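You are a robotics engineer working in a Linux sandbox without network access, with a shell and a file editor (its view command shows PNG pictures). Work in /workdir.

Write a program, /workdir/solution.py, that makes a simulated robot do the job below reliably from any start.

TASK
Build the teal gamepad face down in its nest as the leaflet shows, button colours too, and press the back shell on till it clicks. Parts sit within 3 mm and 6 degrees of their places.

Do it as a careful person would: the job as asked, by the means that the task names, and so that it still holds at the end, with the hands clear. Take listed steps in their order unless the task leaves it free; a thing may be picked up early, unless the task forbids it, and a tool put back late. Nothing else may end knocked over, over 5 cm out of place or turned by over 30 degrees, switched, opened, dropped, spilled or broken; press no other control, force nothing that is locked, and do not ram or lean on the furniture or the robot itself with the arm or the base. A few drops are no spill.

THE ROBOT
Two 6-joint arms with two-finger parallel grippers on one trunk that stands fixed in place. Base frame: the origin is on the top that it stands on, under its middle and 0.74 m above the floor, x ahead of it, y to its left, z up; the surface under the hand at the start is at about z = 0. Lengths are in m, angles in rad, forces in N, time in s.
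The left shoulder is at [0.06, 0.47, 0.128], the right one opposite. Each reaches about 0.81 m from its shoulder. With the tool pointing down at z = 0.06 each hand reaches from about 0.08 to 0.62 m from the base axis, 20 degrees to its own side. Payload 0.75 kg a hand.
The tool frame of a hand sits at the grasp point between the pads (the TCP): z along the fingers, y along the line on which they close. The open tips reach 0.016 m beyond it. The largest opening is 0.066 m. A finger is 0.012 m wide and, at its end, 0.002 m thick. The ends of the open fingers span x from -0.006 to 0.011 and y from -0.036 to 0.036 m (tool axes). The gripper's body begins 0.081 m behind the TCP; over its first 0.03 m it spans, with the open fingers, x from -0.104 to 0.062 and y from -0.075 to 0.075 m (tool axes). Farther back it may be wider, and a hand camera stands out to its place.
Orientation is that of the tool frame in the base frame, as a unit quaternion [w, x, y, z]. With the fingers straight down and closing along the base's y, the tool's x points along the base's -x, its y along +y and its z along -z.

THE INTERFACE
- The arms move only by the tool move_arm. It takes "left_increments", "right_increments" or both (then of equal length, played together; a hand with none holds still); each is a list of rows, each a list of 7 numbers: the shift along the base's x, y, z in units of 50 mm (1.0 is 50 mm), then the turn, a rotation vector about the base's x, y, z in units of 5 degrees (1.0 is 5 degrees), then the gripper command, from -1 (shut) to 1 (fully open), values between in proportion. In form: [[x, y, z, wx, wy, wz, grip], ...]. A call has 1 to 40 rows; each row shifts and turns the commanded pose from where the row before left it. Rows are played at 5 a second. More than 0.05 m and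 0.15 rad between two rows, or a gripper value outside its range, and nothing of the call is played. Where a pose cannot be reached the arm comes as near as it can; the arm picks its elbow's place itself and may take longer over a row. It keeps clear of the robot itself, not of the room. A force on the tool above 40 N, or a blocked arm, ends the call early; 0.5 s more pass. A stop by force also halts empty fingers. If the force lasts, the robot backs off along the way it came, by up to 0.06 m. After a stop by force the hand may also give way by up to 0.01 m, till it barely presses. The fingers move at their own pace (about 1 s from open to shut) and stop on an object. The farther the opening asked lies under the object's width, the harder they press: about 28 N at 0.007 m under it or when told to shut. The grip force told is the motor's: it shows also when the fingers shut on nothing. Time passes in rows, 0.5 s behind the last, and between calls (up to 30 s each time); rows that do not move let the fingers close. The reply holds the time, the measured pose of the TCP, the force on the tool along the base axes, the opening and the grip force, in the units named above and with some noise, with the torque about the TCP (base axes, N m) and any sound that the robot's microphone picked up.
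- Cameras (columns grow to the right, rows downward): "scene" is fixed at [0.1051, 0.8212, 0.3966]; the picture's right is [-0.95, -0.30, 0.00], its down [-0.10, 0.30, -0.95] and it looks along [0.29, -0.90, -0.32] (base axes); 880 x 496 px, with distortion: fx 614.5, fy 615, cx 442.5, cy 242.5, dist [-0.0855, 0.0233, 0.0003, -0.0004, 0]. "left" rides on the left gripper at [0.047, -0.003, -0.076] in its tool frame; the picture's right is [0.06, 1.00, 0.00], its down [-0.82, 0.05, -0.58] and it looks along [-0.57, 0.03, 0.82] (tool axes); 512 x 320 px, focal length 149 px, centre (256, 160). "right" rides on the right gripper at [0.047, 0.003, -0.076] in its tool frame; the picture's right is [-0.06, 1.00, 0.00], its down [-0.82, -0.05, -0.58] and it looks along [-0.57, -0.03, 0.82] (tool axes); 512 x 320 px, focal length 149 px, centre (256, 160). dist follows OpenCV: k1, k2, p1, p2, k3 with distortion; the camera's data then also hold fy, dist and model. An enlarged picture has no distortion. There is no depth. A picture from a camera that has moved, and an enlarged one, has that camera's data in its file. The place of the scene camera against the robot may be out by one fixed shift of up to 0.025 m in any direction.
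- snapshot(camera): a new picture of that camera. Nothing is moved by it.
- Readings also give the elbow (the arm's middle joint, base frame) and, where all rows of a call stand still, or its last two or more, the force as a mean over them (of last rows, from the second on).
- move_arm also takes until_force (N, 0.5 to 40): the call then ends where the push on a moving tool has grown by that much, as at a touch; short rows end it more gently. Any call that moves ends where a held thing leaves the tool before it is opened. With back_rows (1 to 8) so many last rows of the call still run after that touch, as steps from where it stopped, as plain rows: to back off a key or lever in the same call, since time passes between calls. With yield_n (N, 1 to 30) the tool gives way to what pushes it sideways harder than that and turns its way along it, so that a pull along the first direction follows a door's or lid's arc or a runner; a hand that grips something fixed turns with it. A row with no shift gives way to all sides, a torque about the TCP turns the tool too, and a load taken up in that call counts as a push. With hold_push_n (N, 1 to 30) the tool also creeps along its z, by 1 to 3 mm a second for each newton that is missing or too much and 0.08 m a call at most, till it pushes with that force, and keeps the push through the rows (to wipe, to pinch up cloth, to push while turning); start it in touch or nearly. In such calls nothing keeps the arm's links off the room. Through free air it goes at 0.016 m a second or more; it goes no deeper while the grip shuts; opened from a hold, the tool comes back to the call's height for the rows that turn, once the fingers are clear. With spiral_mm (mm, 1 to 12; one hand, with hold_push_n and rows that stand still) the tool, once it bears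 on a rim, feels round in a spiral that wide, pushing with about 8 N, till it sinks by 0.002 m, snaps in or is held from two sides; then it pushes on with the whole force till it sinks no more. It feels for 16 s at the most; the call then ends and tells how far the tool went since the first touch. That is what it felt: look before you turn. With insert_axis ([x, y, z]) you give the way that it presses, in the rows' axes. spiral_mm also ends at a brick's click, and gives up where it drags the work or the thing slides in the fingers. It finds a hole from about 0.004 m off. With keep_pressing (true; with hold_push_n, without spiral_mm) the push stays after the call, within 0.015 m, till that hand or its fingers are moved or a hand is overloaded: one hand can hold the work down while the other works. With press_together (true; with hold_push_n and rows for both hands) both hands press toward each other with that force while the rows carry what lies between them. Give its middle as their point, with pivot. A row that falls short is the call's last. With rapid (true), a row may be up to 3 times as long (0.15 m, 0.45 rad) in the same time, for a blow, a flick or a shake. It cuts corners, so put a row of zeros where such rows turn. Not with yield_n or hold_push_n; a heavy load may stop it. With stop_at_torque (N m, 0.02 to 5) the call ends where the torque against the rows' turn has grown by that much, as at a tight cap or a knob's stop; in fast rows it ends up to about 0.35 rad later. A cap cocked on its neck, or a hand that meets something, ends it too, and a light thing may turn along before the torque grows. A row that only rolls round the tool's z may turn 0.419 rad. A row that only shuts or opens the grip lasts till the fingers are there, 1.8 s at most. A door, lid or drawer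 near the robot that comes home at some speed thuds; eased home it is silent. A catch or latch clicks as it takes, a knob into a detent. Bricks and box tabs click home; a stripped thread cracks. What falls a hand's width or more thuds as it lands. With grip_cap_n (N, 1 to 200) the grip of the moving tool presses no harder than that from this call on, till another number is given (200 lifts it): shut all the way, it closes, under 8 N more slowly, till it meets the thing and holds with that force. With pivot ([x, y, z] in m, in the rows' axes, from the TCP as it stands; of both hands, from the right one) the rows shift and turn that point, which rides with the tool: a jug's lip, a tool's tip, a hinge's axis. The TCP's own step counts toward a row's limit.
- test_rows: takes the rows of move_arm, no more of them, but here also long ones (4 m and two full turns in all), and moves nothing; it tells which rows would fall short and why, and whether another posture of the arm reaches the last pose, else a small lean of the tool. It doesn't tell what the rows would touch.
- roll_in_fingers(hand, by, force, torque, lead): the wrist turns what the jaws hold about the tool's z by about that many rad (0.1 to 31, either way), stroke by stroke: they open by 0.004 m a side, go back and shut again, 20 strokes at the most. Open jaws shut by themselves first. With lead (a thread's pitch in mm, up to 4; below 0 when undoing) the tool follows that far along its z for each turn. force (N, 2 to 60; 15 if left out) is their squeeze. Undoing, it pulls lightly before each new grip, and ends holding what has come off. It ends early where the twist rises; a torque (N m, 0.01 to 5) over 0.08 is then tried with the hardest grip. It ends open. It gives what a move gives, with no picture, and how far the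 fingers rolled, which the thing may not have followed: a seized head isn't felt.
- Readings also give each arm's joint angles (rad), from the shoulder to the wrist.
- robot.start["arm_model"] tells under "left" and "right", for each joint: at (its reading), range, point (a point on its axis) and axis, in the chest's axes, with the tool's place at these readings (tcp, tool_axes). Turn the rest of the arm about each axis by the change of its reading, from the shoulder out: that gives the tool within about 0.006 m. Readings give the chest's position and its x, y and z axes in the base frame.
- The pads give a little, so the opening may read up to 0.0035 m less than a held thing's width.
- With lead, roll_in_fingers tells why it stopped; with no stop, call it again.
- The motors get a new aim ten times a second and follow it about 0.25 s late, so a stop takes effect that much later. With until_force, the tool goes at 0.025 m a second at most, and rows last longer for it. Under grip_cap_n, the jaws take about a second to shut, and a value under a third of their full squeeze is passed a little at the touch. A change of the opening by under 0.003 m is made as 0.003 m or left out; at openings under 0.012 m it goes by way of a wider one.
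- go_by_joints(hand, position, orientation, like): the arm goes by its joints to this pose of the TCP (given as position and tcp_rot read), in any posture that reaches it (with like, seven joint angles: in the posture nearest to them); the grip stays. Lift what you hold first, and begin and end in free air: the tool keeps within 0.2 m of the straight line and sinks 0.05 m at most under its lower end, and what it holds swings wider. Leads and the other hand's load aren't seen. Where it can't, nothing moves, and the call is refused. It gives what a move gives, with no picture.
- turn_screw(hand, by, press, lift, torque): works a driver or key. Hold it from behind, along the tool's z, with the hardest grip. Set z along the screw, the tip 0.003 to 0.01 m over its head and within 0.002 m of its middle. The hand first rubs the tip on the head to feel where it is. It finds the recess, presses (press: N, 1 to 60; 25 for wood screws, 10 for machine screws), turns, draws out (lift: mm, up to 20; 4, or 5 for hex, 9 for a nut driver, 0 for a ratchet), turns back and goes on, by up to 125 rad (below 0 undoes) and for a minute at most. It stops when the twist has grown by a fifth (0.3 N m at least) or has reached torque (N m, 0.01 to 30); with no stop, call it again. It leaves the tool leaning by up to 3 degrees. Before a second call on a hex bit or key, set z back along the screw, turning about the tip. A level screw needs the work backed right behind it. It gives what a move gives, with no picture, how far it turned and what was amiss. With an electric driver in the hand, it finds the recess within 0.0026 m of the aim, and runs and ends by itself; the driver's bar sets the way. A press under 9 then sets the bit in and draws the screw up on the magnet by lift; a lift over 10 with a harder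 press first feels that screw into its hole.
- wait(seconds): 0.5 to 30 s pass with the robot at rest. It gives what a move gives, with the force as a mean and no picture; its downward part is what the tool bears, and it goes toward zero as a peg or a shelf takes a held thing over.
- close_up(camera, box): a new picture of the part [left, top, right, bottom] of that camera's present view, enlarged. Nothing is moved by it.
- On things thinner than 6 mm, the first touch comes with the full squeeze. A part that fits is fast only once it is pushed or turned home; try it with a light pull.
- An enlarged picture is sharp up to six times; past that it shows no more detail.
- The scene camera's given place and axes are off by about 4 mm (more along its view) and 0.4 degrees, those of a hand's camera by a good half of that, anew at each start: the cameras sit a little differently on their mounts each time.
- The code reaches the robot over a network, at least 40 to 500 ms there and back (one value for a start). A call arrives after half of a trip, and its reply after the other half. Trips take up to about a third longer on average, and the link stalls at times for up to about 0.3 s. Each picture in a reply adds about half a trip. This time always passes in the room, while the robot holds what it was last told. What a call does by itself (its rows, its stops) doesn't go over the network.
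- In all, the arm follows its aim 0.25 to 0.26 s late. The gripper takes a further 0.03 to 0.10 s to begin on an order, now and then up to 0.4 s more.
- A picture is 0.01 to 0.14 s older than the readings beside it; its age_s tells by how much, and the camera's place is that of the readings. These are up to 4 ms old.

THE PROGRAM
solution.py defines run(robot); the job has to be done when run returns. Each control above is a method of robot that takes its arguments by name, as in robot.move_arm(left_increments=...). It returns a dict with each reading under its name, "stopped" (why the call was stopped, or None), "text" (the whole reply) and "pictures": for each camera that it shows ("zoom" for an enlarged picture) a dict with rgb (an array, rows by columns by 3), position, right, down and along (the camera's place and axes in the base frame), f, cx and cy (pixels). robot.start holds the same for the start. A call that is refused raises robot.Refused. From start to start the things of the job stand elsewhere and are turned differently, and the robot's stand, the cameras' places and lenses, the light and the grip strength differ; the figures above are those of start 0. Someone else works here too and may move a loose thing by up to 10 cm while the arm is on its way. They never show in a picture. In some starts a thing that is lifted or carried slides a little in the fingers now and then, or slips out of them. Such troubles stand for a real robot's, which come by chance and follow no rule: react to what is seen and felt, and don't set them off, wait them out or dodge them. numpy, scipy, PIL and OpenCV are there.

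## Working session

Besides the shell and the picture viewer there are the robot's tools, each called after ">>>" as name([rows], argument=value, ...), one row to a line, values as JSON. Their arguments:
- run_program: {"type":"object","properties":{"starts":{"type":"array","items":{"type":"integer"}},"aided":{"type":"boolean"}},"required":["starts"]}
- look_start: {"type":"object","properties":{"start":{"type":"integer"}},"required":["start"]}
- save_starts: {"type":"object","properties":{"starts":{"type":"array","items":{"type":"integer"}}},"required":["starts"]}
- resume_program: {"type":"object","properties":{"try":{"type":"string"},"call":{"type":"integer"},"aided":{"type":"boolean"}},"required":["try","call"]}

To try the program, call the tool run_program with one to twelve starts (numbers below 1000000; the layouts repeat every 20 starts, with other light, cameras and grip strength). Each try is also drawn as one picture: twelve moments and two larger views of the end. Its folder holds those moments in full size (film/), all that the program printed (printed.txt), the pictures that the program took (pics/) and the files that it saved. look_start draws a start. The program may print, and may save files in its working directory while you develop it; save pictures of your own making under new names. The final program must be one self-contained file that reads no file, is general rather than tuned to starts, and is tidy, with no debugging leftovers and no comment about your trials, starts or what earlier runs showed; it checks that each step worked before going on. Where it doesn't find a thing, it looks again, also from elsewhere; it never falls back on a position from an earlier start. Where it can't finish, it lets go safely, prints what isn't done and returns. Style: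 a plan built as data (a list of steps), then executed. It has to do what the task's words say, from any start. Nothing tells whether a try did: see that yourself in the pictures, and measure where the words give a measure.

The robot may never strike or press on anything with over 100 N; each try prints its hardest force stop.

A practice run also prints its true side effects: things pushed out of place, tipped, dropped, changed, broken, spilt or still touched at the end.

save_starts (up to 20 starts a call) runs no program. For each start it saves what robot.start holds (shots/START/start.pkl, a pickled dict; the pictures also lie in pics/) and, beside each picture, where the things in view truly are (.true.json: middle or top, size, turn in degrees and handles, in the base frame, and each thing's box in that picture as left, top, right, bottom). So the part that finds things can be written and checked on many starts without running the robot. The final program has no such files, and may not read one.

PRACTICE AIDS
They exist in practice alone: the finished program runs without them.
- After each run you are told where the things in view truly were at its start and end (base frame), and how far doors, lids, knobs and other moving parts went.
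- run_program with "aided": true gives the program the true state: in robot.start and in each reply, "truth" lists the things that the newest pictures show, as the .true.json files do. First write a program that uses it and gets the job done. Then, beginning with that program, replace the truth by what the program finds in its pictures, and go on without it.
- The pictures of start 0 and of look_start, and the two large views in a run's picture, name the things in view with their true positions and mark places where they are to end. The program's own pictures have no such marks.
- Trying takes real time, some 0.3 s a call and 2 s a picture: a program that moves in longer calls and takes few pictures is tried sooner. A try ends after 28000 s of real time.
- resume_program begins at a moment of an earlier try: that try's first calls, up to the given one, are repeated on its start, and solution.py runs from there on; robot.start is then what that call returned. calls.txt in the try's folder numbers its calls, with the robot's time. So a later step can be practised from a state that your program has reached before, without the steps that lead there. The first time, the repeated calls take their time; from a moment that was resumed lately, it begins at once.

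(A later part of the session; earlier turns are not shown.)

```bash
cd /workdir; ls; wc -l src/*.py dev/*.py; cat dev/build.sh; cat src/p1_geometry.py src/p2_models.py
```

```text
dev
mont.py
pics
runs
shots
solution.py
src
start0
v
   185 src/p1_geometry.py
   209 src/p2_models.py
   294 src/p3_vision.py
   227 src/p4_arms.py
   328 src/p5_planning.py
   145 src/p6_bench.py
   324 src/p7_job.py
     8 dev/a1.py
    15 dev/a2.py
    16 dev/a3.py
    17 dev/a4.py
   100 dev/ba.py
    44 dev/base0.py
    22 dev/dv.py
    13 dev/e1.py
    17 dev/e2.py
    13 dev/e3.py
    18 dev/e4.py
    16 dev/e5.py
     5 dev/ed.py
    14 dev/j1.py
    17 dev/j2.py
    12 dev/j3.py
    29 dev/kin.py
    10 dev/lv.py
    86 dev/old_p6.py
    45 dev/pf.py
    24 dev/rect.py
    15 dev/replay.py
     8 dev/show.py
     9 dev/t1.py
    10 dev/t2.py
    17 dev/t3.py
    20 dev/t4.py
    21 dev/t5.py
    93 dev/wrap.py
    33 dev/x1.py
    19 dev/x2.py
    20 dev/x3.py
    18 dev/x4.py
  2536 total
#!/bin/bash
# build.sh [experiment.py]  -> dev solution ; build.sh final -> clean solution
cd /workdir
if [ "$1" = final ]; then cat src/p*.py > solution.py; else cat src/p*.py dev/wrap.py $1 > solution.py; fi
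python3 -m py_compile solution.py && rm -rf __pycache__
"""Build the teal gamepad in its nest, as its leaflet shows.

Lengths are in mm. A pose is a 4x4 matrix in the base frame. Every part has a small
model (convex pieces and edges) that is fitted to enlarged hand camera pictures. The
arms are calibrated on the front shell, grasps are planned against a height map of the
bench, and each part is measured in the fingers before it is set in and checked after.
"""
from copy import copy
from dataclasses import dataclass
from functools import lru_cache
from itertools import chain, permutations

import cv2
import numpy as np
from scipy.interpolate import CubicSpline
from scipy.optimize import least_squares
from scipy.spatial import ConvexHull
from scipy.spatial.transform import Rotation

X, Y, Z = np.eye(3)


class Trouble(Exception):
    """A step did not work out; the message says how."""


# ----------------------------------------------------------------------------- geometry

def pose_of(shift=(0, 0, 0), turn=(0, 0, 0)):
    """The pose with this shift and rotation vector (rad); both may be stacks."""
    shift, turn = np.broadcast_arrays(np.asarray(shift, float), np.asarray(turn, float))
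    pose = np.zeros(shift.shape[:-1] + (4, 4))
    turns = Rotation.from_rotvec(turn.reshape(-1, 3).copy()).as_matrix()
    pose[..., :3, :3] = turns.reshape(shift.shape[:-1] + (3, 3))
    pose[..., :3, 3] = shift
    pose[..., 3, 3] = 1
    return pose


def turned(axis, degrees):
    return pose_of(turn=np.radians(np.asarray(degrees, float))[..., None] * axis)


def pose_from_axes(axes, place):
    """The pose whose x, y and z axes are the given (rounded) rows."""
    u, _, v = np.linalg.svd(np.array(axes, float).T)
    pose = pose_of(place)
    pose[:3, :3] = u @ v
    return pose


inv = np.linalg.inv


def apply(pose, points):
    return np.asarray(points, float) @ pose[:3, :3].T + pose[:3, 3]


def unit(v):
    return v / np.maximum(np.linalg.norm(v, axis=-1, keepdims=True), 1e-9)


def norm(v):
    return float(np.linalg.norm(v))


def moved(pose, step):
    """The pose shifted by step[:3] and turned about its own origin by step[3:], in base axes."""
    new = pose_of(pose[:3, 3] + step[:3], step[3:])
    new[:3, :3] = new[:3, :3] @ pose[:3, :3]
    return new


def raised(pose, height):
    return pose_of(height * Z) @ pose


def gap(pose, start):
    """The step that moves start to pose."""
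    turn = Rotation.from_matrix(pose[:3, :3] @ start[:3, :3].T).as_rotvec()
    return np.r_[pose[:3, 3] - start[:3, 3], turn]


def tilt_of(pose):
    return np.degrees(np.arccos(np.clip(pose[..., 2, 2], -1, 1)))


def heading_of(direction):
    return np.degrees(np.arctan2(direction[1], direction[0]))


def angle_about(axis, a, b):
    """The signed angle from a to b, seen along the axis."""
    along = (a @ axis) * (b @ axis)
    return np.arctan2(np.cross(a, b) @ axis, (a * b).sum(-1) - along)


def grid(xs, ys, z=0.0):
    return np.array([(x, y, z) for x in xs for y in ys], float)


def circle(radius, centre=(0, 0), corners=40):
    angle = np.arange(corners) * 2 * np.pi / corners
    return np.c_[np.cos(angle), np.sin(angle)] * radius + centre


def rectangle(half_x, half_y, centre=(0, 0)):
    return np.array([(1, 1), (-1, 1), (-1, -1), (1, -1)]) * [half_x, half_y] + np.array(centre, float)


def plus_sign(reach, half, centre=(0, 0)):
    arm = np.array([(reach, -half), (reach, half), (half, half)], float)
    quarter = np.array([(0, 1), (-1, 0)])
    return np.vstack([arm @ np.linalg.matrix_power(quarter, k) for k in range(4)]) + centre


def rings_of(outline, levels):
    """Copies of a counter-clockwise outline, one for each (inset, height)."""
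    along = unit(np.roll(outline, -1, 0) - outline)
    out = np.c_[along[:, 1], -along[:, 0]]
    before = np.roll(out, 1, 0)
    mitre = (out + before) / (1 + (out * before).sum(1, keepdims=True))
    return np.array([np.c_[outline - inset * mitre, np.full(len(outline), z)] for inset, z in levels])


class Solid:
    """A convex piece; `coloured` tells whether it shows its part's colour."""

    def __init__(self, points, coloured=True):
        points = np.reshape(points, (-1, 3)).astype(float)
        hull = ConvexHull(points)
        self.points = points[hull.vertices]
        self.planes = np.unique(hull.equations.round(4), axis=0)
        self.coloured = coloured

    def span(self, origin, rays):
        """Where origin + t * ray enters and leaves the piece; it enters later if it misses."""
        slope = rays @ self.planes[:, :3].T
        slope = np.where(abs(slope) < 1e-9, 1e-9, slope)
        t = -(origin @ self.planes[:, :3].T + self.planes[:, 3]) / slope
        return np.where(slope < 0, t, -np.inf).max(-1), np.where(slope > 0, t, np.inf).min(-1)


def prism(outline, low, high, coloured=True):
    return Solid(rings_of(outline, [(0, low), (0, high)]), coloured)


def colour_key(rgb):
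    """Weights of red, green and blue that answer to this colour and not to grey."""
    chroma = np.array(rgb, float) - np.mean(rgb)
    return unit(chroma)


LIGHT = np.ones(3) / 3
EDGE = np.dtype([("at", float, 3), ("along", float, 3), ("upper", float, 3), ("lower", float, 3),
                 ("key", float, 3), ("signed", bool), ("ridge", bool)])


def edges_of(outline, levels, key, ridges=(), signed=True, outlines=True, spacing=1.2):
    """Sample points on the edges of a body lofted through the levels.

    An edge counts where it is part of the body's outline, and the rings named in `ridges`
    also wherever the face above them shows. Across a signed edge the key falls outward.
    """
    rings = rings_of(outline, levels)
    forward = np.roll(rings, -1, 1) - rings
    upward = rings[1:] - rings[:-1]
    sides = unit(np.cross(forward[:-1], upward))
    faces = np.concatenate([[-Z + 0 * rings[0]], sides, [Z + 0 * rings[0]]])
    lines = [(rings[k], forward[k], faces[k + 1], faces[k], k in ridges)
             for k in range(len(rings)) if outlines or k in ridges]
    if outlines:
        lines += [(rings[k], upward[k], np.roll(sides[k], 1, 0), sides[k], False) for k in range(len(sides))]
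    samples = []
    for starts, runs, uppers, lowers, ridge in lines:
        for start, run, upper, lower in zip(starts, runs, uppers, lowers):
            count = max(1, round(norm(run) / spacing))
            samples += [(start + run * (k + 0.5) / count, unit(run), upper, lower, key, signed, ridge)
                        for k in range(count)]
    return np.array(samples, EDGE)


def marking(outline, height, key, spacing=1.2):
    """The border of a flat patch that faces up."""
    return edges_of(outline, [(0, height)], key, ridges=[0], outlines=False, spacing=spacing)


# ------------------------------------------------------------------------------- models

@dataclass(eq=False)
class Model:
    """The shape and looks of a thing, with its origin in the middle of its underside."""
    solids: list
    edges: np.ndarray
    colour: object = None       # (hue, hue tolerance, least saturation), "dark" or "light"

    def __post_init__(self):
        self.points = np.vstack([solid.points for solid in self.solids])
        self.middle = (self.points.min(0) + self.points.max(0)) / 2
        self.radius = np.linalg.norm(self.points - self.middle, axis=1).max()
        self.surface = np.vstack([self.points, self.edges["at"][::4]])
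        tinted = np.vstack([solid.points for solid in self.solids if solid.coloured])
        self.spot = (tinted.min(0) + tinted.max(0)) / 2     # the middle of the coloured pieces
        self.area = ConvexHull(tinted[:, :2]).volume

    def corners(self, pose, spare):
        """Points around the thing, for framing a picture."""
        low, high = self.points.min(0) - spare * (X + Y), self.points.max(0) + spare * (X + Y)
        return apply(pose, np.vstack([grid((low[0], high[0]), (low[1], high[1]), z) for z in (low[2], high[2])]))


BOARD_TOP, FLOOR, RIM, TAB_TOP = 6.0, 25.0, 33.0, 42.0
PCB_SEAT, PCB_THICK, FRAME_TOP, STICK_LENGTH, STAND_TOP = 34.0, 1.6, 5.6, 25.0, 32.0
CLUSTER, CROSS_HOLE = np.array([0.0, 48.0]), np.array([0.0, -48.0])
BUTTON_HOLES = {"far": (13, 48), "left": (0, 61), "near": (-13, 48), "right": (0, 35)}
CUPS = [(-51, 65), (-51, -65)]
HALF_OUTLINE = np.array([
    (24.11, 0), (24.16, 11.57), (24.65, 24.49), (26.72, 34.36), (28.64, 45.34), (26.87, 56.14),
    (22.04, 64.51), (13.03, 71.19), (-0.87, 76.2), (-14.76, 78.94), (-32.63, 81.66), (-50.55, 82.71),
    (-61.41, 81.74), (-68.88, 78.06), (-74.04, 68.67), (-70.37, 59.32), (-62.05, 52.3), (-51.92, 46.98),
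    (-42.18, 41.08), (-35.6, 33.44), (-34.3, 22.49), (-33.99, 10.58), (-34.17, 0)])
BUTTON_COLOURS = {"red": ((200, 25, 25), (0, 14, 0.55)), "yellow": ((230, 180, 10), (47, 12, 0.6)),
                  "green": ((25, 160, 65), (138, 20, 0.5)), "blue": ((20, 80, 200), (219, 16, 0.55))}
TEAL = (177, 14, 0.45)


def gamepad_outline(corners):
    loop = np.vstack([HALF_OUTLINE, HALF_OUTLINE[-2:0:-1] * [1, -1], HALF_OUTLINE[:1]])
    length = np.r_[0, np.cumsum(np.linalg.norm(np.diff(loop, axis=0), axis=1))]
    return CubicSpline(length, loop, bc_type="periodic")(np.arange(corners) * length[-1] / corners)


def gamepad_pieces(levels):
    """A body with the gamepad's outline, as a waist and two handles of three pieces each."""
    outline = gamepad_outline(160)
    rings = rings_of(outline, [(inset + 0.4, z) for inset, z in levels])
    x, y = outline.T
    regions = [abs(y) < 25]
    for out in (y, -y):
        regions += [(out > 21) & (out < 38), (out > 34) & (x > -43), (out > 34) & (x < -38)]
    return [Solid(rings[:, region]) for region in regions]


def front_shell_model():
    """The front shell; its frame is also the work board's, with z = 0 on the bench."""
    holes = [circle(5.6, centre, 24) for centre in BUTTON_HOLES.values()]
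    holes += [circle(10.2, (-17, y), 32) for y in (20, -20)] + [plus_sign(13.27, 4.77, CROSS_HOLE)]
    edges = [marking(hole[::-1], FLOOR, LIGHT, 2) for hole in holes]
    edges.append(marking(gamepad_outline(220), RIM, LIGHT, 3))
    return Model(gamepad_pieces([(0, 22), (0, FLOOR)]), np.concatenate(edges), "light")


def shell_fittings():
    """What stands on the front shell's floor, and the nest around it."""
    def wall(outline, thickness, top):
        rings = rings_of(outline, [(0, FLOOR), (thickness, FLOOR), (0, top), (thickness, top)])
        return [Solid(rings[:, [k - 1, k]]) for k in range(len(outline))]

    solids = wall(gamepad_outline(56), 2.2, RIM) + [prism(circle(2, CLUSTER, 8), FLOOR, 33.5),
                                                   prism(circle(3, (-25.5, 0), 8), FLOOR, PCB_SEAT)]
    for side in (1, -1):
        solids += wall(circle(13.5, (-51, 65 * side), 12), 1.8, 31)
        solids += [prism(circle(3.5, (13, 24 * side), 8), FLOOR, PCB_SEAT),
                   prism(circle(2, (13, 24 * side), 8), PCB_SEAT, 41)]
        for half, (x, y), low, high in [((1, 4), (25, 43), FLOOR, TAB_TOP), ((4, 1.5), (-21, 76), FLOOR, TAB_TOP),
                                        ((3.5, 2.5), (-44.5, 46), FLOOR, TAB_TOP), ((3, 6), (32, 45), 0, 31),
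                                        ((8, 3.5), (-24, 84), 0, 31), ((3, 5.5), (-78, 68), 0, 31)]:
            solids.append(prism(rectangle(*half, (x, y * side)), low, high))
    return solids


def board_fittings():
    """The work board with its handles, the pads' pedestals and the main board's stands."""
    solids = [prism(rectangle(130, 310), 0, BOARD_TOP)]
    solids += [prism(rectangle(54, 5, (0, y)), BOARD_TOP, 44) for y in (300, -300)]
    solids += [prism(circle(12, (-45, y), 12), BOARD_TOP, 14) for y in (190, 250)]
    solids += [prism(rectangle(23, 4, (80, y)), BOARD_TOP, STAND_TOP) for y in (-140, -230)]
    return solids


def button_model(name):
    rgb, colour = BUTTON_COLOURS[name]
    levels = [(2.7, 0), (1.7, 1), (1.7, 9), (0, 9), (0, 13)]
    solids = [Solid(rings_of(circle(7, corners=24), part)) for part in (levels[:3], levels[3:])]
    return Model(solids, edges_of(circle(7), levels, colour_key(rgb), ridges=[4], spacing=0.8), colour)


def cross_model(lifted):
    """A disc on four arms; the arms stand out from their shadow only once it is lifted."""
    solids = [prism(circle(15, corners=24), 9, 13), prism(rectangle(13, 4.5), 0, 9),
              prism(rectangle(4.5, 13), 0, 9), prism(circle(2, corners=12), 13, 17)]
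    nub = edges_of(circle(2, corners=20), [(0, 13), (0, 16)], LIGHT, signed=False, spacing=0.6)
    edges = [edges_of(circle(15, corners=72), [(0, 9), (0, 13)], LIGHT, ridges=[1], signed=False), nub[nub["at"][:, 2] < 16]]
    if lifted:
        edges.append(edges_of(plus_sign(13, 4.5), [(0, 0), (0, 9)], -LIGHT, spacing=0.5))
    return Model(solids, np.concatenate(edges), "dark")


def pad_model():
    key = colour_key((140, 190, 215)) + LIGHT / 2
    edges = [edges_of(circle(17.5, corners=72), [(0, 0), (0, 3)], key, ridges=[1]),
             marking(circle(2.5, corners=20)[::-1], 3.1, key)]
    return Model([prism(circle(17.5, corners=24), 0, 3)], np.concatenate(edges), (196, 12, 0.17))


def motor_model():
    """A steel can under a brass weight that lies toward x."""
    key = colour_key((190, 140, 30))
    angle = np.radians(np.linspace(-103.5, 103.5, 21))
    weight = 8.6 * np.c_[np.cos(angle), np.sin(angle)]
    can = [(1, 0), (0, 1), (0, 15), (1, 16)]
    edges = [edges_of(circle(11, corners=48), can, LIGHT, ridges=[0, 2, 3], signed=False),
             edges_of(weight, [(0, 16.5), (0, 20.7)], key, ridges=[1], spacing=0.9),
             marking(circle(1.1, corners=10)[::-1], 21, key)]
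    solids = [Solid(rings_of(circle(11, corners=24), can), False), prism(weight, 16.5, 20.7)]
    return Model(solids, np.concatenate(edges), (41, 14, 0.5))


def main_board_model():
    """The main board, with z = 0 on its underside; the thumbsticks hang below."""
    key = colour_key((105, 30, 135))
    plate, frame = rectangle(24, 60), rectangle(17.3, 27.3, (-4, 0))
    edges = [edges_of(plate, [(0, 0), (0, PCB_THICK)], key, spacing=2.5),
             edges_of(frame, [(0, PCB_THICK), (0, FRAME_TOP)], -key, spacing=2.5)]
    solids = [prism(plate, 0, PCB_THICK)]
    walls = rings_of(frame, [(0, PCB_THICK), (2, PCB_THICK), (0, FRAME_TOP), (0.7, FRAME_TOP)])
    solids += [Solid(walls[:, [k - 1, k]], False) for k in range(4)]
    for side in (1, -1):
        edges += [marking(circle(2.3, (19, 24 * side), 10)[::-1], PCB_THICK, key),
                  marking(rectangle(5, 5, (-4, 41 * side))[::-1], PCB_THICK + 1, key, 2.5)]
        solids += [prism(rectangle(2.5, 3.5, (-19.5, 54 * side)), PCB_THICK, 5, False),
                   prism(rectangle(5, 5, (-4, 41 * side)), PCB_THICK, PCB_THICK + 1, False),
                   prism(rectangle(8, 8, (-11, 20 * side)), -7, 0, False),
                   prism(circle(8.5, (-11, 20 * side), 12), -STICK_LENGTH, -21, False),
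                   prism(circle(4, (-11, 20 * side), 8), -21, -7, False)]
    solids.append(prism(rectangle(3.5, 5, (21, 0)), PCB_THICK, 4.8, False))
    return Model(solids, np.concatenate(edges), (282, 22, 0.4))


def battery_model():
    """Only its top looks light; the sides mirror the bench."""
    outline = rectangle(14.55, 24.55)
    edges = edges_of(outline, [(0, 0.6), (0, 8.5)], LIGHT, ridges=[1], signed=False)
    return Model([prism(rectangle(15, 25), 0, 8.2, False), prism(outline, 8.2, 9)], edges, "light")


def back_shell_model():
    key = colour_key((10, 150, 145))
    profile = [(0.3, 0), (0.3, 7), (1.7, 11.4), (3.4, 14.5), (6.6, 17.1), (10.5, 18)]
    edges = [edges_of(gamepad_outline(160), profile, key, spacing=4),
             marking(rectangle(7, 20.7, (-5, 0))[::-1], 18, key, 2)]
    return Model(gamepad_pieces(profile), np.concatenate(edges), TEAL)


LEAFLET_LEAN = turned(Y, -62)
DIAMOND = np.array([230.0, 51.0, 0.0])      # the middle of the four buttons in the second panel
DIAMOND_SPOTS = {"far": (8, -2), "left": (1.1, 9.9), "near": (-7.5, 1.5), "right": (-1.5, -9.5)}


def leaflet_model():
    """The sheet, with x up along it from the middle of its foot, known by its view from above."""
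    drawing = pose_of((64, -101, 0)) @ np.diag([0.667, 0.667, 1, 1])
    edges = [marking(0.667 * gamepad_outline(120) + drawing[:2, 3], 0, -LIGHT, 3),
             marking(rectangle(150, 210, (150, 0)), 0, LIGHT, 12)]
    return Model([Solid(apply(drawing, solid.points)) for solid in gamepad_pieces([(0, -1), (0, 0)])],
                 np.concatenate(edges), (172, 16, 0.45))


def leaflet_stand():
    return [Solid(np.vstack([grid((0, 300), (-210, 210), -0.5), grid((91,), (-210, 210), -170)]))]


def finger_points(opening, side, backs):
    """Corners of one finger at these distances from its tip, in the hand's frame.

    That frame has the tool's axes, and its origin midway between the very tips.
    """
    return np.array([[(x, side * (opening / 2 + y), -back) for x, y in
                      [(4.6 + 0.215 * back, 0.085 * back), (4.6 + 0.215 * back, 1.8 + 0.41 * back),
                       (-4.6 - 0.335 * back, 1.8 + 0.5 * back), (-4.6 - 0.335 * back, 0.085 * back)]]
                     for back in backs])


@lru_cache(None)
def fingers_model(opening):
    """Both fingers, with the edges near their tips that stand out against the bench."""
    samples, solids = [], []
    for side in (1, -1):
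        tip, low, high, root = finger_points(opening, side, (0, 22, 35, 88))
        solids += [Solid([tip, root]), prism(rectangle(22, 24, (-7, side * (opening / 2 + 38))), -80, -46)]
        for start, end in [(tip[3], tip[0]), (tip[1], low[1]), (high[3], tip[3])]:
            samples += [(start + (end - start) * k, -side * unit(end - start), X - Z, -X + Z, -LIGHT, True, False)
                        for k in np.linspace(0.12, 0.88, 16)]
    return Model(solids, np.array(samples, EDGE))
```

```bash
cd /workdir; cat src/p3_vision.py src/p4_arms.py
```

```text
# ------------------------------------------------------------------------------- vision

class View:
    """A picture with its camera's pose, and the things that may hide others in it."""

    def __init__(self, picture, camera, balance, fingers):
        self.rgb = picture["rgb"].astype(np.float32) * balance.astype(np.float32)
        self.f, self.centre = picture["f"], np.array([picture["cx"], picture["cy"]])
        self.size = np.array(self.rgb.shape[1::-1])
        self.camera = camera
        self.fingers = self.covers = fingers        # lists of (solids, pose)
        self.blurs = {}

    def among(self, things):
        """The same view, knowing of these things as well."""
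        def shows(points):
            pixels = self.project(points)
            return (pixels.max(0) > 0).all() and (pixels.min(0) < self.size).all()

        view = copy(self)
        view.covers = self.fingers + [([s for s in solids if shows(apply(pose, s.points))], pose) for solids, pose in things]
        return view

    def project(self, points):
        local = apply(inv(self.camera), points)
        return local[..., :2] / np.maximum(local[..., 2:], 1.0) * self.f + self.centre

    def scale_at(self, point):
        """Pixels per mm."""
        return self.f / max((point - self.camera[:3, 3]) @ self.camera[:3, 2], 1.0)

    def point_at(self, pixel, height):
        """Where the line of sight through a pixel meets a level plane."""
        ray = self.camera[:3, :3] @ np.r_[(np.asarray(pixel) - self.centre) / self.f, 1]
        return self.camera[:3, 3] + ray * (height - self.camera[2, 3]) / min(ray[2], -1e-3)

    def inside(self, pixels, margin=2):
        return ((pixels > margin) & (pixels < self.size - margin)).all(-1)

    def sample(self, pixels, blur=0, image=None):
        if image is None:
            if blur not in self.blurs:
                self.blurs[blur] = cv2.GaussianBlur(self.rgb, (0, 0), blur) if blur else self.rgb
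            image = self.blurs[blur]
        at = (pixels - 0.5).astype(np.float32)
        return cv2.remap(image, at[..., 0], at[..., 1], cv2.INTER_LINEAR, borderMode=cv2.BORDER_REPLICATE)

    def blocked(self, points, things, near=0.0, far=1.0):
        """Which lines of sight meet one of the things between these fractions of the way."""
        hit = np.zeros(len(points), bool)
        for solids, pose in things:
            eye = apply(inv(pose), self.camera[:3, 3])
            rays = apply(inv(pose), points) - eye
            for solid in solids:
                enter, leave = solid.span(eye, rays)
                hit |= (enter < leave) & (enter < far) & (leave > near)
        return hit

    def silhouette(self, solids, pose, shrink=1.0, corner=(0, 0), shape=None, whole=False):
        """A picture that is 1 where the coloured pieces (or all of them) show."""
        image = np.zeros(shape or self.rgb.shape[:2], np.uint8)
        points = [apply(pose, solid.points) for solid in solids]
        eye = self.camera[:3, 3]
        order = sorted(range(len(solids)), key=lambda k: -norm(points[k].mean(0) - eye))
        for k in order:
            pixels = np.clip(self.project(points[k]) / shrink - corner - 0.5, -4000, 4000)
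            hull = cv2.convexHull(np.round(pixels * 8).astype(np.int32))
            cv2.fillConvexPoly(image, hull, int(whole or solids[k].coloured), shift=3)
        return image

    def covered(self):
        mask = np.zeros(self.rgb.shape[:2], np.uint8)
        for solids, pose in self.fingers:
            mask |= self.silhouette(solids, pose, whole=True)
        return cv2.dilate(mask, np.ones((3, 3), np.uint8)) > 0

    def share(self, model, pose):
        """How much of a thing is in the picture and not hidden by others."""
        points = apply(pose, model.surface)
        return (self.inside(self.project(points)) & ~self.blocked(points, self.covers, far=0.99)).mean()

    def grain(self, blur):
        """For each pixel, the doubled direction of the edge there as a vector of length 0 to 1."""
        image = 16 * np.sqrt(cv2.GaussianBlur(self.rgb, (0, 0), blur))
        dx, dy = (cv2.Sobel(image, -1, *order, scale=blur / 8) for order in ((1, 0), (0, 1)))
        xx, yy, xy = ((a * b).sum(2) for a, b in ((dx, dx), (dy, dy), (dx, dy)))
        return np.dstack([xx - yy, 2 * xy]) * (~self.covered() / (xx + yy + 20))[..., None]

    def likeness(self, model):
        """From -1 to 1 for each pixel: how much it looks like the model's colour."""
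        rgb = cv2.GaussianBlur(self.rgb, (0, 0), 0.8)
        hue, saturation, value = cv2.split(cv2.cvtColor(rgb, cv2.COLOR_RGB2HSV))
        free = ~self.covered()
        if model.colour in ("dark", "light"):
            window = 5 * model.radius * self.scale_at(self.point_at(self.size / 2, 0))
            shrink = min(1, 21 / window)
            plain = np.where(free & (saturation < 0.3), value, np.median(value[free])).clip(0, 255).astype(np.uint8)
            ground = cv2.medianBlur(cv2.resize(plain, None, fx=shrink, fy=shrink, interpolation=cv2.INTER_AREA), 21)
            ratio = np.log((value + 5) / (cv2.resize(ground, tuple(self.size)) + 5.0))
            score = (-ratio - 0.25) / 0.2 if model.colour == "dark" else (ratio - 0.12) / 0.1
            score = np.minimum(score, (0.2 * value + 12 - saturation * value) / 5)
        else:
            middle, tolerance, least = model.colour
            score = np.minimum((tolerance - abs((hue - middle + 180) % 360 - 180)) / 4, (saturation - least) / 0.06)
            score = np.minimum(score, (saturation * value - 14) / 5)
        return np.where(free, np.clip(score, -1, 1), 0).astype(np.float32)


def visible_edges(model, pose, view):
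    """The model's edge samples that the view shows, and for each a direction across it."""
    edges = model.edges
    sight = apply(inv(pose), view.camera[:3, 3]) - edges["at"]
    upper, lower = ((edges[face] * sight).sum(1) > 0 for face in ("upper", "lower"))
    keep = np.where(edges["ridge"], upper | lower, upper != lower)
    keep &= upper | ((edges["upper"] * edges["lower"]).sum(1) > -0.99)
    edges, upper, sight = edges[keep], upper[keep], sight[keep]
    across = np.cross(edges["along"], np.where(upper[:, None], edges["upper"], -edges["lower"]))
    aside = unit(np.cross(edges["along"], sight))
    aside *= np.sign((aside * across).sum(1, keepdims=True))
    beside = apply(pose, edges["at"] + 0.3 * aside + 0.8 * unit(sight))
    keep = view.inside(view.project(beside), 3)
    keep &= ~view.blocked(beside, [(model.solids, pose)] + view.covers)
    keep &= ~view.blocked(apply(pose, edges["at"] - 0.5 * aside + 1.5 * unit(sight)), view.covers)
    if model.colour == "dark":
        behind = view.blocked(apply(pose, edges["at"] + aside), [(model.solids, pose)] + view.fingers, far=9)
        keep &= ~(behind & edges["signed"])
    return edges[keep], aside[keep]


def match_edges(edges, aside, pose, view, reach):
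    """For each edge sample: its normal in the picture, the edge found along it, and its strength."""
    pixels = view.project(apply(pose, edges["at"]))
    along = unit(view.project(apply(pose, edges["at"] + 0.1 * edges["along"])) - pixels)
    normal = np.c_[-along[:, 1], along[:, 0]]
    normal *= np.sign(((view.project(apply(pose, edges["at"] + 0.1 * aside)) - pixels) * normal).sum(1))[:, None]
    pace = max(0.5, reach / 10)
    offsets = np.arange(-np.ceil(reach / pace) - 3, np.ceil(reach / pace) + 4) * pace
    line = pixels[:, None] + normal[:, None] * offsets[:, None]
    profile = sum(view.sample(line + k * pace * along[:, None], int(pace)) for k in (-3, 0, 3)) / 3
    brightness = np.clip(profile.mean((1, 2)) / 90, 0.45, 1)
    profile = (profile * edges["key"][:, None]).sum(2) / brightness[:, None]
    fall = profile[:, :-4] - profile[:, 4:]
    fall = np.where(edges["signed"][:, None], fall, abs(fall))
    offsets = offsets[2:-2]
    peak = (fall[:, 1:-1] >= fall[:, :-2]) & (fall[:, 1:-1] > fall[:, 2:])
    merit = peak * np.sqrt(np.maximum(fall[:, 1:-1], 0)) * np.exp(-0.5 * (offsets[1:-1] / reach) ** 2)
    best, rows = merit.argmax(1) + 1, np.arange(len(edges))
    before, top, after = (fall[rows, best + k] for k in (-1, 0, 1))
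    offset = offsets[best] + pace * 0.5 * (before - after) / np.minimum(before - 2 * top + after, -1e-6)
    strength = np.clip((top - 3) / 9, 0, 1) * (merit.max(1) > 0)
    return normal, pixels + normal * np.clip(offset, -2 * reach, 2 * reach)[:, None], strength


FINE = (2.5, 1.5, 1, 0.6, 0.5)      # reaches of a fit that starts close


@dataclass
class Fit:
    pose: np.ndarray
    quality: float = 0.0    # the share of the edges in view that were found where the model has them
    count: int = 0          # edge samples in view
    score: float = 0.0      # the quality, together with how well the colour fits


def belief(pose, shift, turn, axes=np.eye(3)):
    """A prior on a pose: spreads in mm and degrees, along and about the given axes (columns)."""
    weights = np.zeros((6, 6))
    weights[:3, :3] = axes.T / np.broadcast_to(shift, 3)[:, None]
    weights[3:, 3:] = axes.T / np.radians(np.broadcast_to(turn, 3))[:, None]
    return pose, weights.T @ weights


def refine(model, pose, view, reaches, prior):
    """Fit the model's edges to a view, looking as far (mm) as each reach says in turn."""
    expected, firmness = prior
    for reach in reaches:
        edges, aside = visible_edges(model, pose, view)
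        if len(edges) < 8:
            return Fit(pose)
        scale = view.scale_at(apply(pose, model.middle))
        span = max(2.0, reach * scale)
        normal, target, strength = match_edges(edges, aside, pose, view, span)
        spread = max(0.5, span / 5)
        for _ in range(5):
            points = apply(pose, edges["at"])
            miss = ((target - view.project(points)) * normal).sum(1)
            local = apply(inv(view.camera), points)
            slope = np.c_[normal, -(normal * local[:, :2]).sum(1) / local[:, 2]] * view.f / local[:, 2:]
            slope = slope @ view.camera[:3, :3].T
            slope = np.c_[slope, np.cross(points - pose[:3, 3], slope)]
            weight = strength / (1 + (miss / spread) ** 2) / spread ** 2 * min(1, 60 / len(edges))
            pull = slope.T @ (weight * miss) - firmness @ gap(pose, expected)
            pose = moved(pose, np.linalg.solve(firmness + slope.T @ (slope * weight[:, None]), pull))
    found = np.minimum(1, 2 * strength) * (abs(miss) < max(0.8, 0.2 * scale))
    return Fit(pose, found.mean(), len(edges))


def overlap(model, pose, view, likeness):
    """How well the model's colour shows where it should, and not around it; from 0 to 1."""
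    shape = view.silhouette(model.solids, pose) > 0
    grow = max(3, int(4 * view.scale_at(apply(pose, model.middle))))
    around = (cv2.dilate(shape.astype(np.uint8), np.ones((2 * grow + 1,) * 2, np.uint8)) > 0) & ~shape
    inside, outside = ((region & (likeness > 0)).sum() / max(1, (region & (likeness != 0)).sum()) for region in (shape, around))
    return inside * (1 - outside)


def slide(model, poses, view, likeness, reach):
    """Slide each pose on its level, by up to `reach`, onto matching pixels; the best come first."""
    middle = np.mean([apply(pose, model.middle) for pose in poses], axis=0)
    scale = view.scale_at(middle)
    shrink = max(1.0, model.radius * scale / 32)
    small = cv2.resize(likeness, None, fx=1 / shrink, fy=1 / shrink, interpolation=cv2.INTER_AREA)
    play = int(reach * scale / shrink) + 1
    half = int(1.6 * model.radius * scale / shrink) + 2
    results = []
    for pose in poses:
        centre = apply(pose, model.middle)
        pixel = view.project(centre)
        corner = np.round(pixel / shrink) - half
        shape = view.silhouette(model.solids, pose, shrink, corner, (2 * half, 2 * half)).astype(np.float32)
        window = cv2.warpAffine(small, np.c_[np.eye(2), play - corner], (2 * (half + play),) * 2,
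                                flags=cv2.INTER_NEAREST, borderValue=-0.3)
        _, score, _, best = cv2.minMaxLoc(cv2.matchTemplate(window, shape, cv2.TM_CCORR))
        shift = view.point_at(pixel + (np.array(best) - play) * shrink, centre[2]) - centre
        results.append((score, pose_of(shift) @ pose))
    return [pose for _, pose in sorted(results, key=lambda result: -result[0])]


def snap(model, poses, view, grain, reach):
    """Slide each pose on its level, by up to `reach`, onto edges that run like its own; the best come first."""
    results = []
    for pose in poses:
        edges, _ = visible_edges(model, pose, view)
        edges = edges[::len(edges) // 100 + 1]
        shifts = grid(*[np.linspace(-reach, reach, 2 * int(min(14, reach / 0.6)) + 1)] * 2)
        at = apply(pose, edges["at"])
        x, y = unit(view.project(apply(pose, edges["at"] + 0.1 * edges["along"])) - view.project(at)).T
        if len(edges) >= 8:
            scores = (view.sample(view.project(at + shifts[:, None]), image=grain) * np.c_[y * y - x * x, -2 * x * y]).sum(2)
            results.append((scores.mean(1).max(), pose_of(shifts[scores.mean(1).argmax()]) @ pose))
    return [pose for _, pose in sorted(results, key=lambda result: -result[0])]


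def track(model, view, prior, reach, poses=None):
    """The best fit of a thing that should be within `reach` of the prior's pose, or of one of the poses."""
    expected = prior[0]
    grain = view.grain(max(1.0, 0.3 * view.scale_at(apply(expected, model.middle))))
    starts = [expected] + snap(model, [expected] if poses is None else poses, view, grain, reach)[:3]
    return max((refine(model, pose, view, FINE[1:], prior) for pose in starts), key=lambda fit: fit.quality)


def blobs(likeness):
    """The middles (pixels) and areas of the patches that match."""
    _, _, stats, middles = cv2.connectedComponentsWithStats((likeness > 0).astype(np.uint8))
    return [(middle + 0.5, area) for middle, area in zip(middles[1:], stats[1:, cv2.CC_STAT_AREA]) if area >= 12]


def detect(model, view, guesses_at, shift=(8, 8, 3), turn=(8, 8, 12)):
    """Fits of the model to the patches of its colour in a view, the best first.

    `guesses_at` gives, for a pixel, groups of poses in which the thing might lie there.
    """
    scale = view.scale_at(view.point_at(view.size / 2, 0))
    closing = cv2.getStructuringElement(cv2.MORPH_ELLIPSE, (int(0.07 * model.radius * scale) * 2 + 1,) * 2)
    likeness = cv2.morphologyEx(view.likeness(model), cv2.MORPH_CLOSE, closing)
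    grain = view.grain(max(1.0, 0.35 * scale))
    fits = []
    for pixel, area in blobs(likeness):
        if not 0.05 < area / view.scale_at(view.point_at(pixel, 15)) ** 2 / model.area < 4:
            continue
        tried = []
        for handicap, poses in guesses_at(pixel):
            for reach in (0.6, 0.25, 0.1):
                poses = slide(model, poses, view, likeness, reach * model.radius)[:max(4, len(poses) // 2)]
            reaches = [reach for reach in (6, 4, *FINE) if reach < model.radius / 4]
            starts = [(pose, reaches) for pose in distinct(poses)]
            if model.radius < 40:
                starts += [(pose, FINE[2:]) for pose in snap(model, poses, view, grain, min(9, 0.6 * model.radius))[:1]]
            for pose, reaches in starts:
                fit = refine(model, pose, view, reaches, belief(pose, shift, turn))
                strayed = max(0, abs(gap(fit.pose, pose)[2]) / shift[2] - 1.5)
                fit.score = (fit.quality + overlap(model, fit.pose, view, likeness)) / 2 - handicap - 0.05 * strayed
                fit.score *= min(1, 0.3 + view.share(model, fit.pose))
                tried.append(fit)
        fits += sorted(tried, key=lambda fit: -fit.score)[:1]
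    return sorted(fits, key=lambda fit: -fit.score)


def distinct(poses):
    """The first of the poses, and the first that is turned well away from it."""
    others = [pose for pose in poses if pose[:3, 0] @ poses[0][:3, 0] < 0]
    return poses[:1] + others[:1]


# --------------------------------------------------------------------------------- arms

JOINTS = [0, 1, 3, 4, 5, 6]         # the arm's six among the seven that are read
TIP = pose_of((4, 0, 15))           # the hand's frame in the tool's
DOWN = turned(Y, 180)
WIDEST = 66.0
LEAST_ELBOW = 0.52                  # rad; a straighter arm is hard to steer
MOST_WAIST = 1.29                   # rad; farther round, the arm would meet the robot's body
FRICTION = np.array([2, 17, 5, 1.5, 3, 0]) / 1000       # how far each joint trails its aim, at the least


def hand_pose(place, azimuth, lean):
    """Fingers down, turned about the vertical and leaning about their closing line (degrees)."""
    return pose_of(place) @ turned(Z, azimuth) @ DOWN @ turned(Y, lean)


class Chain:
    """Kinematics of a six-joint arm whose last three axes meet; takes stacks as well."""

    def __init__(self, model, chest):
        self.at, self.limits = (np.array(model[key])[JOINTS] for key in ("at", "range"))
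        self.points = np.array(model["point"])[JOINTS] * 1000 + chest
        self.axes = unit(np.array(model["axis"])[JOINTS])
        self.rest = pose_from_axes(model["tool_axes"], np.array(model["tcp"]) * 1000 + chest) @ TIP
        self.shoulder = self.points[1]

    def turn(self, joint, by):
        return pose_of(turn=np.asarray(by)[..., None] * self.axes[joint])[..., :3, :3]

    def forward(self, angles):
        pose = self.rest
        for k in reversed(range(6)):
            spin = pose_of(self.points[k], (angles[..., k] - self.at[k])[..., None] * self.axes[k])
            pose = spin @ pose_of(-self.points[k]) @ pose
        return pose

    def inverse(self, pose):
        """Joint angles with the elbow up; a pose out of reach gets a straight elbow."""
        axes, motion = self.axes, pose @ inv(self.rest)
        elbow, wrist = self.points[[2, 4]]
        upper, fore = elbow - self.shoulder, wrist - elbow
        target = motion[..., :3, :3] @ wrist + motion[..., :3, 3] - self.shoulder

        def hinge(joint, first, second, cosine):
            now = angle_about(axes[joint], first, second)
            return np.sign(now) * np.arccos(np.clip(cosine, -1, 1)) - now

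        waist = angle_about(axes[0], upper + fore, target)
        cosine = ((target ** 2).sum(-1) - upper @ upper - fore @ fore) / (2 * norm(upper) * norm(fore))
        bend = hinge(2, upper, fore, cosine)
        in_plane = (self.turn(0, -waist) @ target[..., None])[..., 0]
        lift = angle_about(axes[1], upper + self.turn(2, bend) @ fore, in_plane)
        rest = self.turn(2, -bend) @ self.turn(1, -lift) @ self.turn(0, -waist) @ motion[..., :3, :3]
        pitch = hinge(4, axes[3], axes[5], rest @ axes[5] @ axes[3])
        roll = angle_about(axes[3], self.turn(4, pitch) @ axes[5], rest @ axes[5])
        spin = angle_about(axes[5], axes[4], self.turn(4, -pitch) @ self.turn(3, -roll) @ rest @ axes[4])
        angles = np.stack([waist, lift, bend, roll, pitch, spin], -1) + self.at
        return (angles + np.pi) % (2 * np.pi) - np.pi

    def allows(self, angles):
        inside = (angles > self.limits[:, 0] + 0.1) & (angles < self.limits[:, 1] - 0.1)
        return inside.all(-1) & (angles[..., 0] < MOST_WAIST) & (angles[..., 2] > LEAST_ELBOW) & (angles[..., 4] > 0.35)


def camera_pose(picture):
    return pose_from_axes([picture[key] for key in ("right", "down", "along")], np.array(picture["position"]) * 1000)


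class Arm:
    """One arm with its gripper and camera. Poses are true poses of the hand's frame."""

    def __init__(self, robot, side):
        self.robot, self.side = robot, side
        start = robot.start
        self.chain = Chain(start["arm_model"][side], np.array(start["chest position"]) * 1000)
        self.sign = np.sign(self.chain.shoulder[1])
        self.offsets = np.zeros(6)                  # true joint angles less the read ones
        self.way = np.zeros(6)                      # the sense in which each joint moved last
        self.grip = WIDEST
        self.load = None                            # the transfer that is under way
        self.read(start)
        self.aim = self.angles
        self.picture = start["pictures"][side]
        self.told_mounts = [inv(self.chain.forward(self.angles)) @ camera_pose(self.picture)]
        self.mount = self.told_mounts[0]
        self.balance = np.ones(3)

    def read(self, reply):
        self.reply = reply
        tool = self.chain.forward(np.array(reply[f"{self.side}_joint angles"])[JOINTS]) @ inv(TIP)
        tool[:3, 3] = np.array(reply[f"{self.side}_position"]) * 1000
        self.angles = self.solve(tool @ TIP)
        self.opening = reply[f"{self.side}_gripper_width"] * 1000

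    def solve(self, poses):
        """Joint angles for the poses, with the rounding in the arm's model taken out."""
        first = self.chain.inverse(poses)
        return 2 * first - self.chain.inverse(self.chain.forward(first))

    @property
    def pose(self):
        return self.chain.forward(self.angles + self.offsets)

    def reaches(self, poses):
        return self.chain.allows(self.chain.inverse(poses) - self.offsets)

    def within_reach(self, poses):
        """The poses, each shifted as far as the elbow and the waist need."""
        poses = np.array(poses)
        for _ in range(60):
            angles = self.chain.inverse(poses) - self.offsets
            far, behind = angles[..., 2:3] < LEAST_ELBOW - 0.04, angles[..., :1] > MOST_WAIST + 0.02
            if not (far | behind).any():
                break
            poses[..., :3, 3] += 3 * (far * unit((self.chain.shoulder - poses[..., :3, 3]) * (X + Y)) + behind * X)
        return poses

    def play(self, aims, rests=1, **options):
        """Send the motors' aims through these joint angles, and stay at the last for some rows."""
        tools = self.chain.forward(np.array([self.aim, *aims])) @ inv(TIP)
        grip = float(np.clip(2 * self.grip / WIDEST - 1, -1, 1))
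        rows = []
        for before, after in zip(tools, tools[1:]):
            step = gap(after, before)
            count = int(max(norm(step[:3]) / 48, norm(step[3:]) / 0.145)) + 1
            rows += [(np.r_[step[:3] / 50, np.degrees(step[3:]) / 5] / count).tolist() + [grip]] * count
        rows += [[0.0] * 6 + [grip]] * rests
        lead = self.aim - self.angles
        for first in range(0, len(rows), 40):
            self.read(self.robot.move_arm(**{f"{self.side}_increments": rows[first:first + 40]}, **options))
            if self.reply["stopped"]:
                self.aim = self.angles + lead
                return False
        self.aim = aims[-1] if len(aims) else self.aim
        return True

    def follow(self, path, rests=1):
        """Move through the poses, leading each joint by its friction."""
        aims, aim, last = [], self.aim, self.angles
        for angles in self.solve(np.array(path)) - self.offsets:
            step = np.where(abs(angles - last) > 0.0004, angles - last, 0)
            way = np.where(step != 0, np.sign(step), self.way)
            aim, last, self.way = aim + step + FRICTION * (way - self.way), last + step, way
            aims.append(aim)
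        if not self.play(aims, rests):
            raise Trouble(f"the {self.side} arm was stopped: {self.reply['stopped']}")

    def line(self, start, goal, pace):
        """Poses on a straight way, about `pace` apart; the wrist turns within its limits."""
        ends = self.chain.inverse(np.array([start, goal]))
        turn = max(abs(ends[1] - ends[0])[3:].max(), norm(gap(goal, start)[3:]))
        count = int(max(norm(goal[:3, 3] - start[:3, 3]), 280 * turn) / pace) + 1
        share = np.linspace(0, 1, count + 1)[1:, None]
        poses = self.chain.forward(ends[0] + share * (ends[1] - ends[0]))
        poses[:, :3, 3] = start[:3, 3] + share * (goal[:3, 3] - start[:3, 3])
        return self.within_reach(poses)

    def slide_to(self, goal, pace=8):
        self.follow(self.line(self.pose, goal, pace))

    def come_down(self, goal):
        """Sink onto a pose in ever shorter steps, each of which makes up for the last one's error.

        The joints keep their sense of motion in this, so their friction does little harm.
        If something is in the way, the hand goes back to where it began.
        """
        start, lag = self.aim, 0
        for _ in range(12):
            error = gap(self.pose, goal)
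            height, aside = error[2], max(norm(error[:2]), np.degrees(norm(error[3:])) / 2)
            if height < 0.7:
                return
            wanted = 0 if height < 2.6 else min(height - 1.5, (0.75 if aside > 2.5 else 0.45) * height)
            kept = 0.35 * error * [1, 1, 0, 1, 1, 1] * (aside < 1)
            self.slide_to(raised(moved(goal, kept), wanted), 5)
            left = gap(self.pose, goal)[2]
            lag = lag + left - wanted if height - left < 0.5 * (height - wanted) else 0
            if lag > 14:
                break
        self.return_to(start)
        raise Trouble(f"something is in the way of the {self.side} hand")

    def return_to(self, aim):
        """Take back all that was commanded since the motors had this aim."""
        self.way = np.sign(aim - self.aim)
        if not self.play(np.linspace(self.aim, aim, 5)[1:]):
            raise Trouble(f"the {self.side} arm was stopped: {self.reply['stopped']}")

    def rise(self, height):
        goal = raised(self.pose, height)
        for _ in range(4):
            self.slide_to(raised(self.pose, gap(goal, self.pose)[2]), 6)
            if gap(goal, self.pose)[2] < 0.35 * height:
                break

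        """Open or shut the fingers and wait until they stand still."""
        self.grip = opening
        for _ in range(4):
            before = self.opening
            self.play([], rests=2)
            if abs(self.opening - before) < 0.5 or abs(self.opening - opening) < 0.7:
                break

    def holds(self, width):
        return -4.5 < self.opening - width < 2.5

    def preview(self, hand, picture=None):
        """The view from a pose of the hand; without a picture it tells only what would show where."""
        fingers = [(fingers_model(round(self.opening)).solids, hand)]
        return View(picture or self.picture, hand @ self.mount, self.balance, fingers)

    def look(self, points):
        """A new view, enlarged around the points."""
        whole = self.preview(self.pose)
        pixels = np.clip(whole.project(points), 0, whole.size)
        low, high = pixels.min(0), pixels.max(0)
        half = np.clip(((high - low) / whole.size).max(), 1 / 6, 1) * whole.size / 2
        middle = np.clip((low + high) / 2, half, whole.size - half)
        box = np.r_[middle - half, middle + half].tolist()
        picture = self.robot.close_up(camera=self.side, box=box)["pictures"]["zoom"]
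        self.told_mounts.append(inv(self.chain.forward(self.angles)) @ camera_pose(picture))
        told = np.median(self.told_mounts, 0)
        self.angles = self.solve(camera_pose(picture) @ inv(pose_from_axes(told[:3, :3].T, told[:3, 3])))
        return self.preview(self.pose, picture)
```

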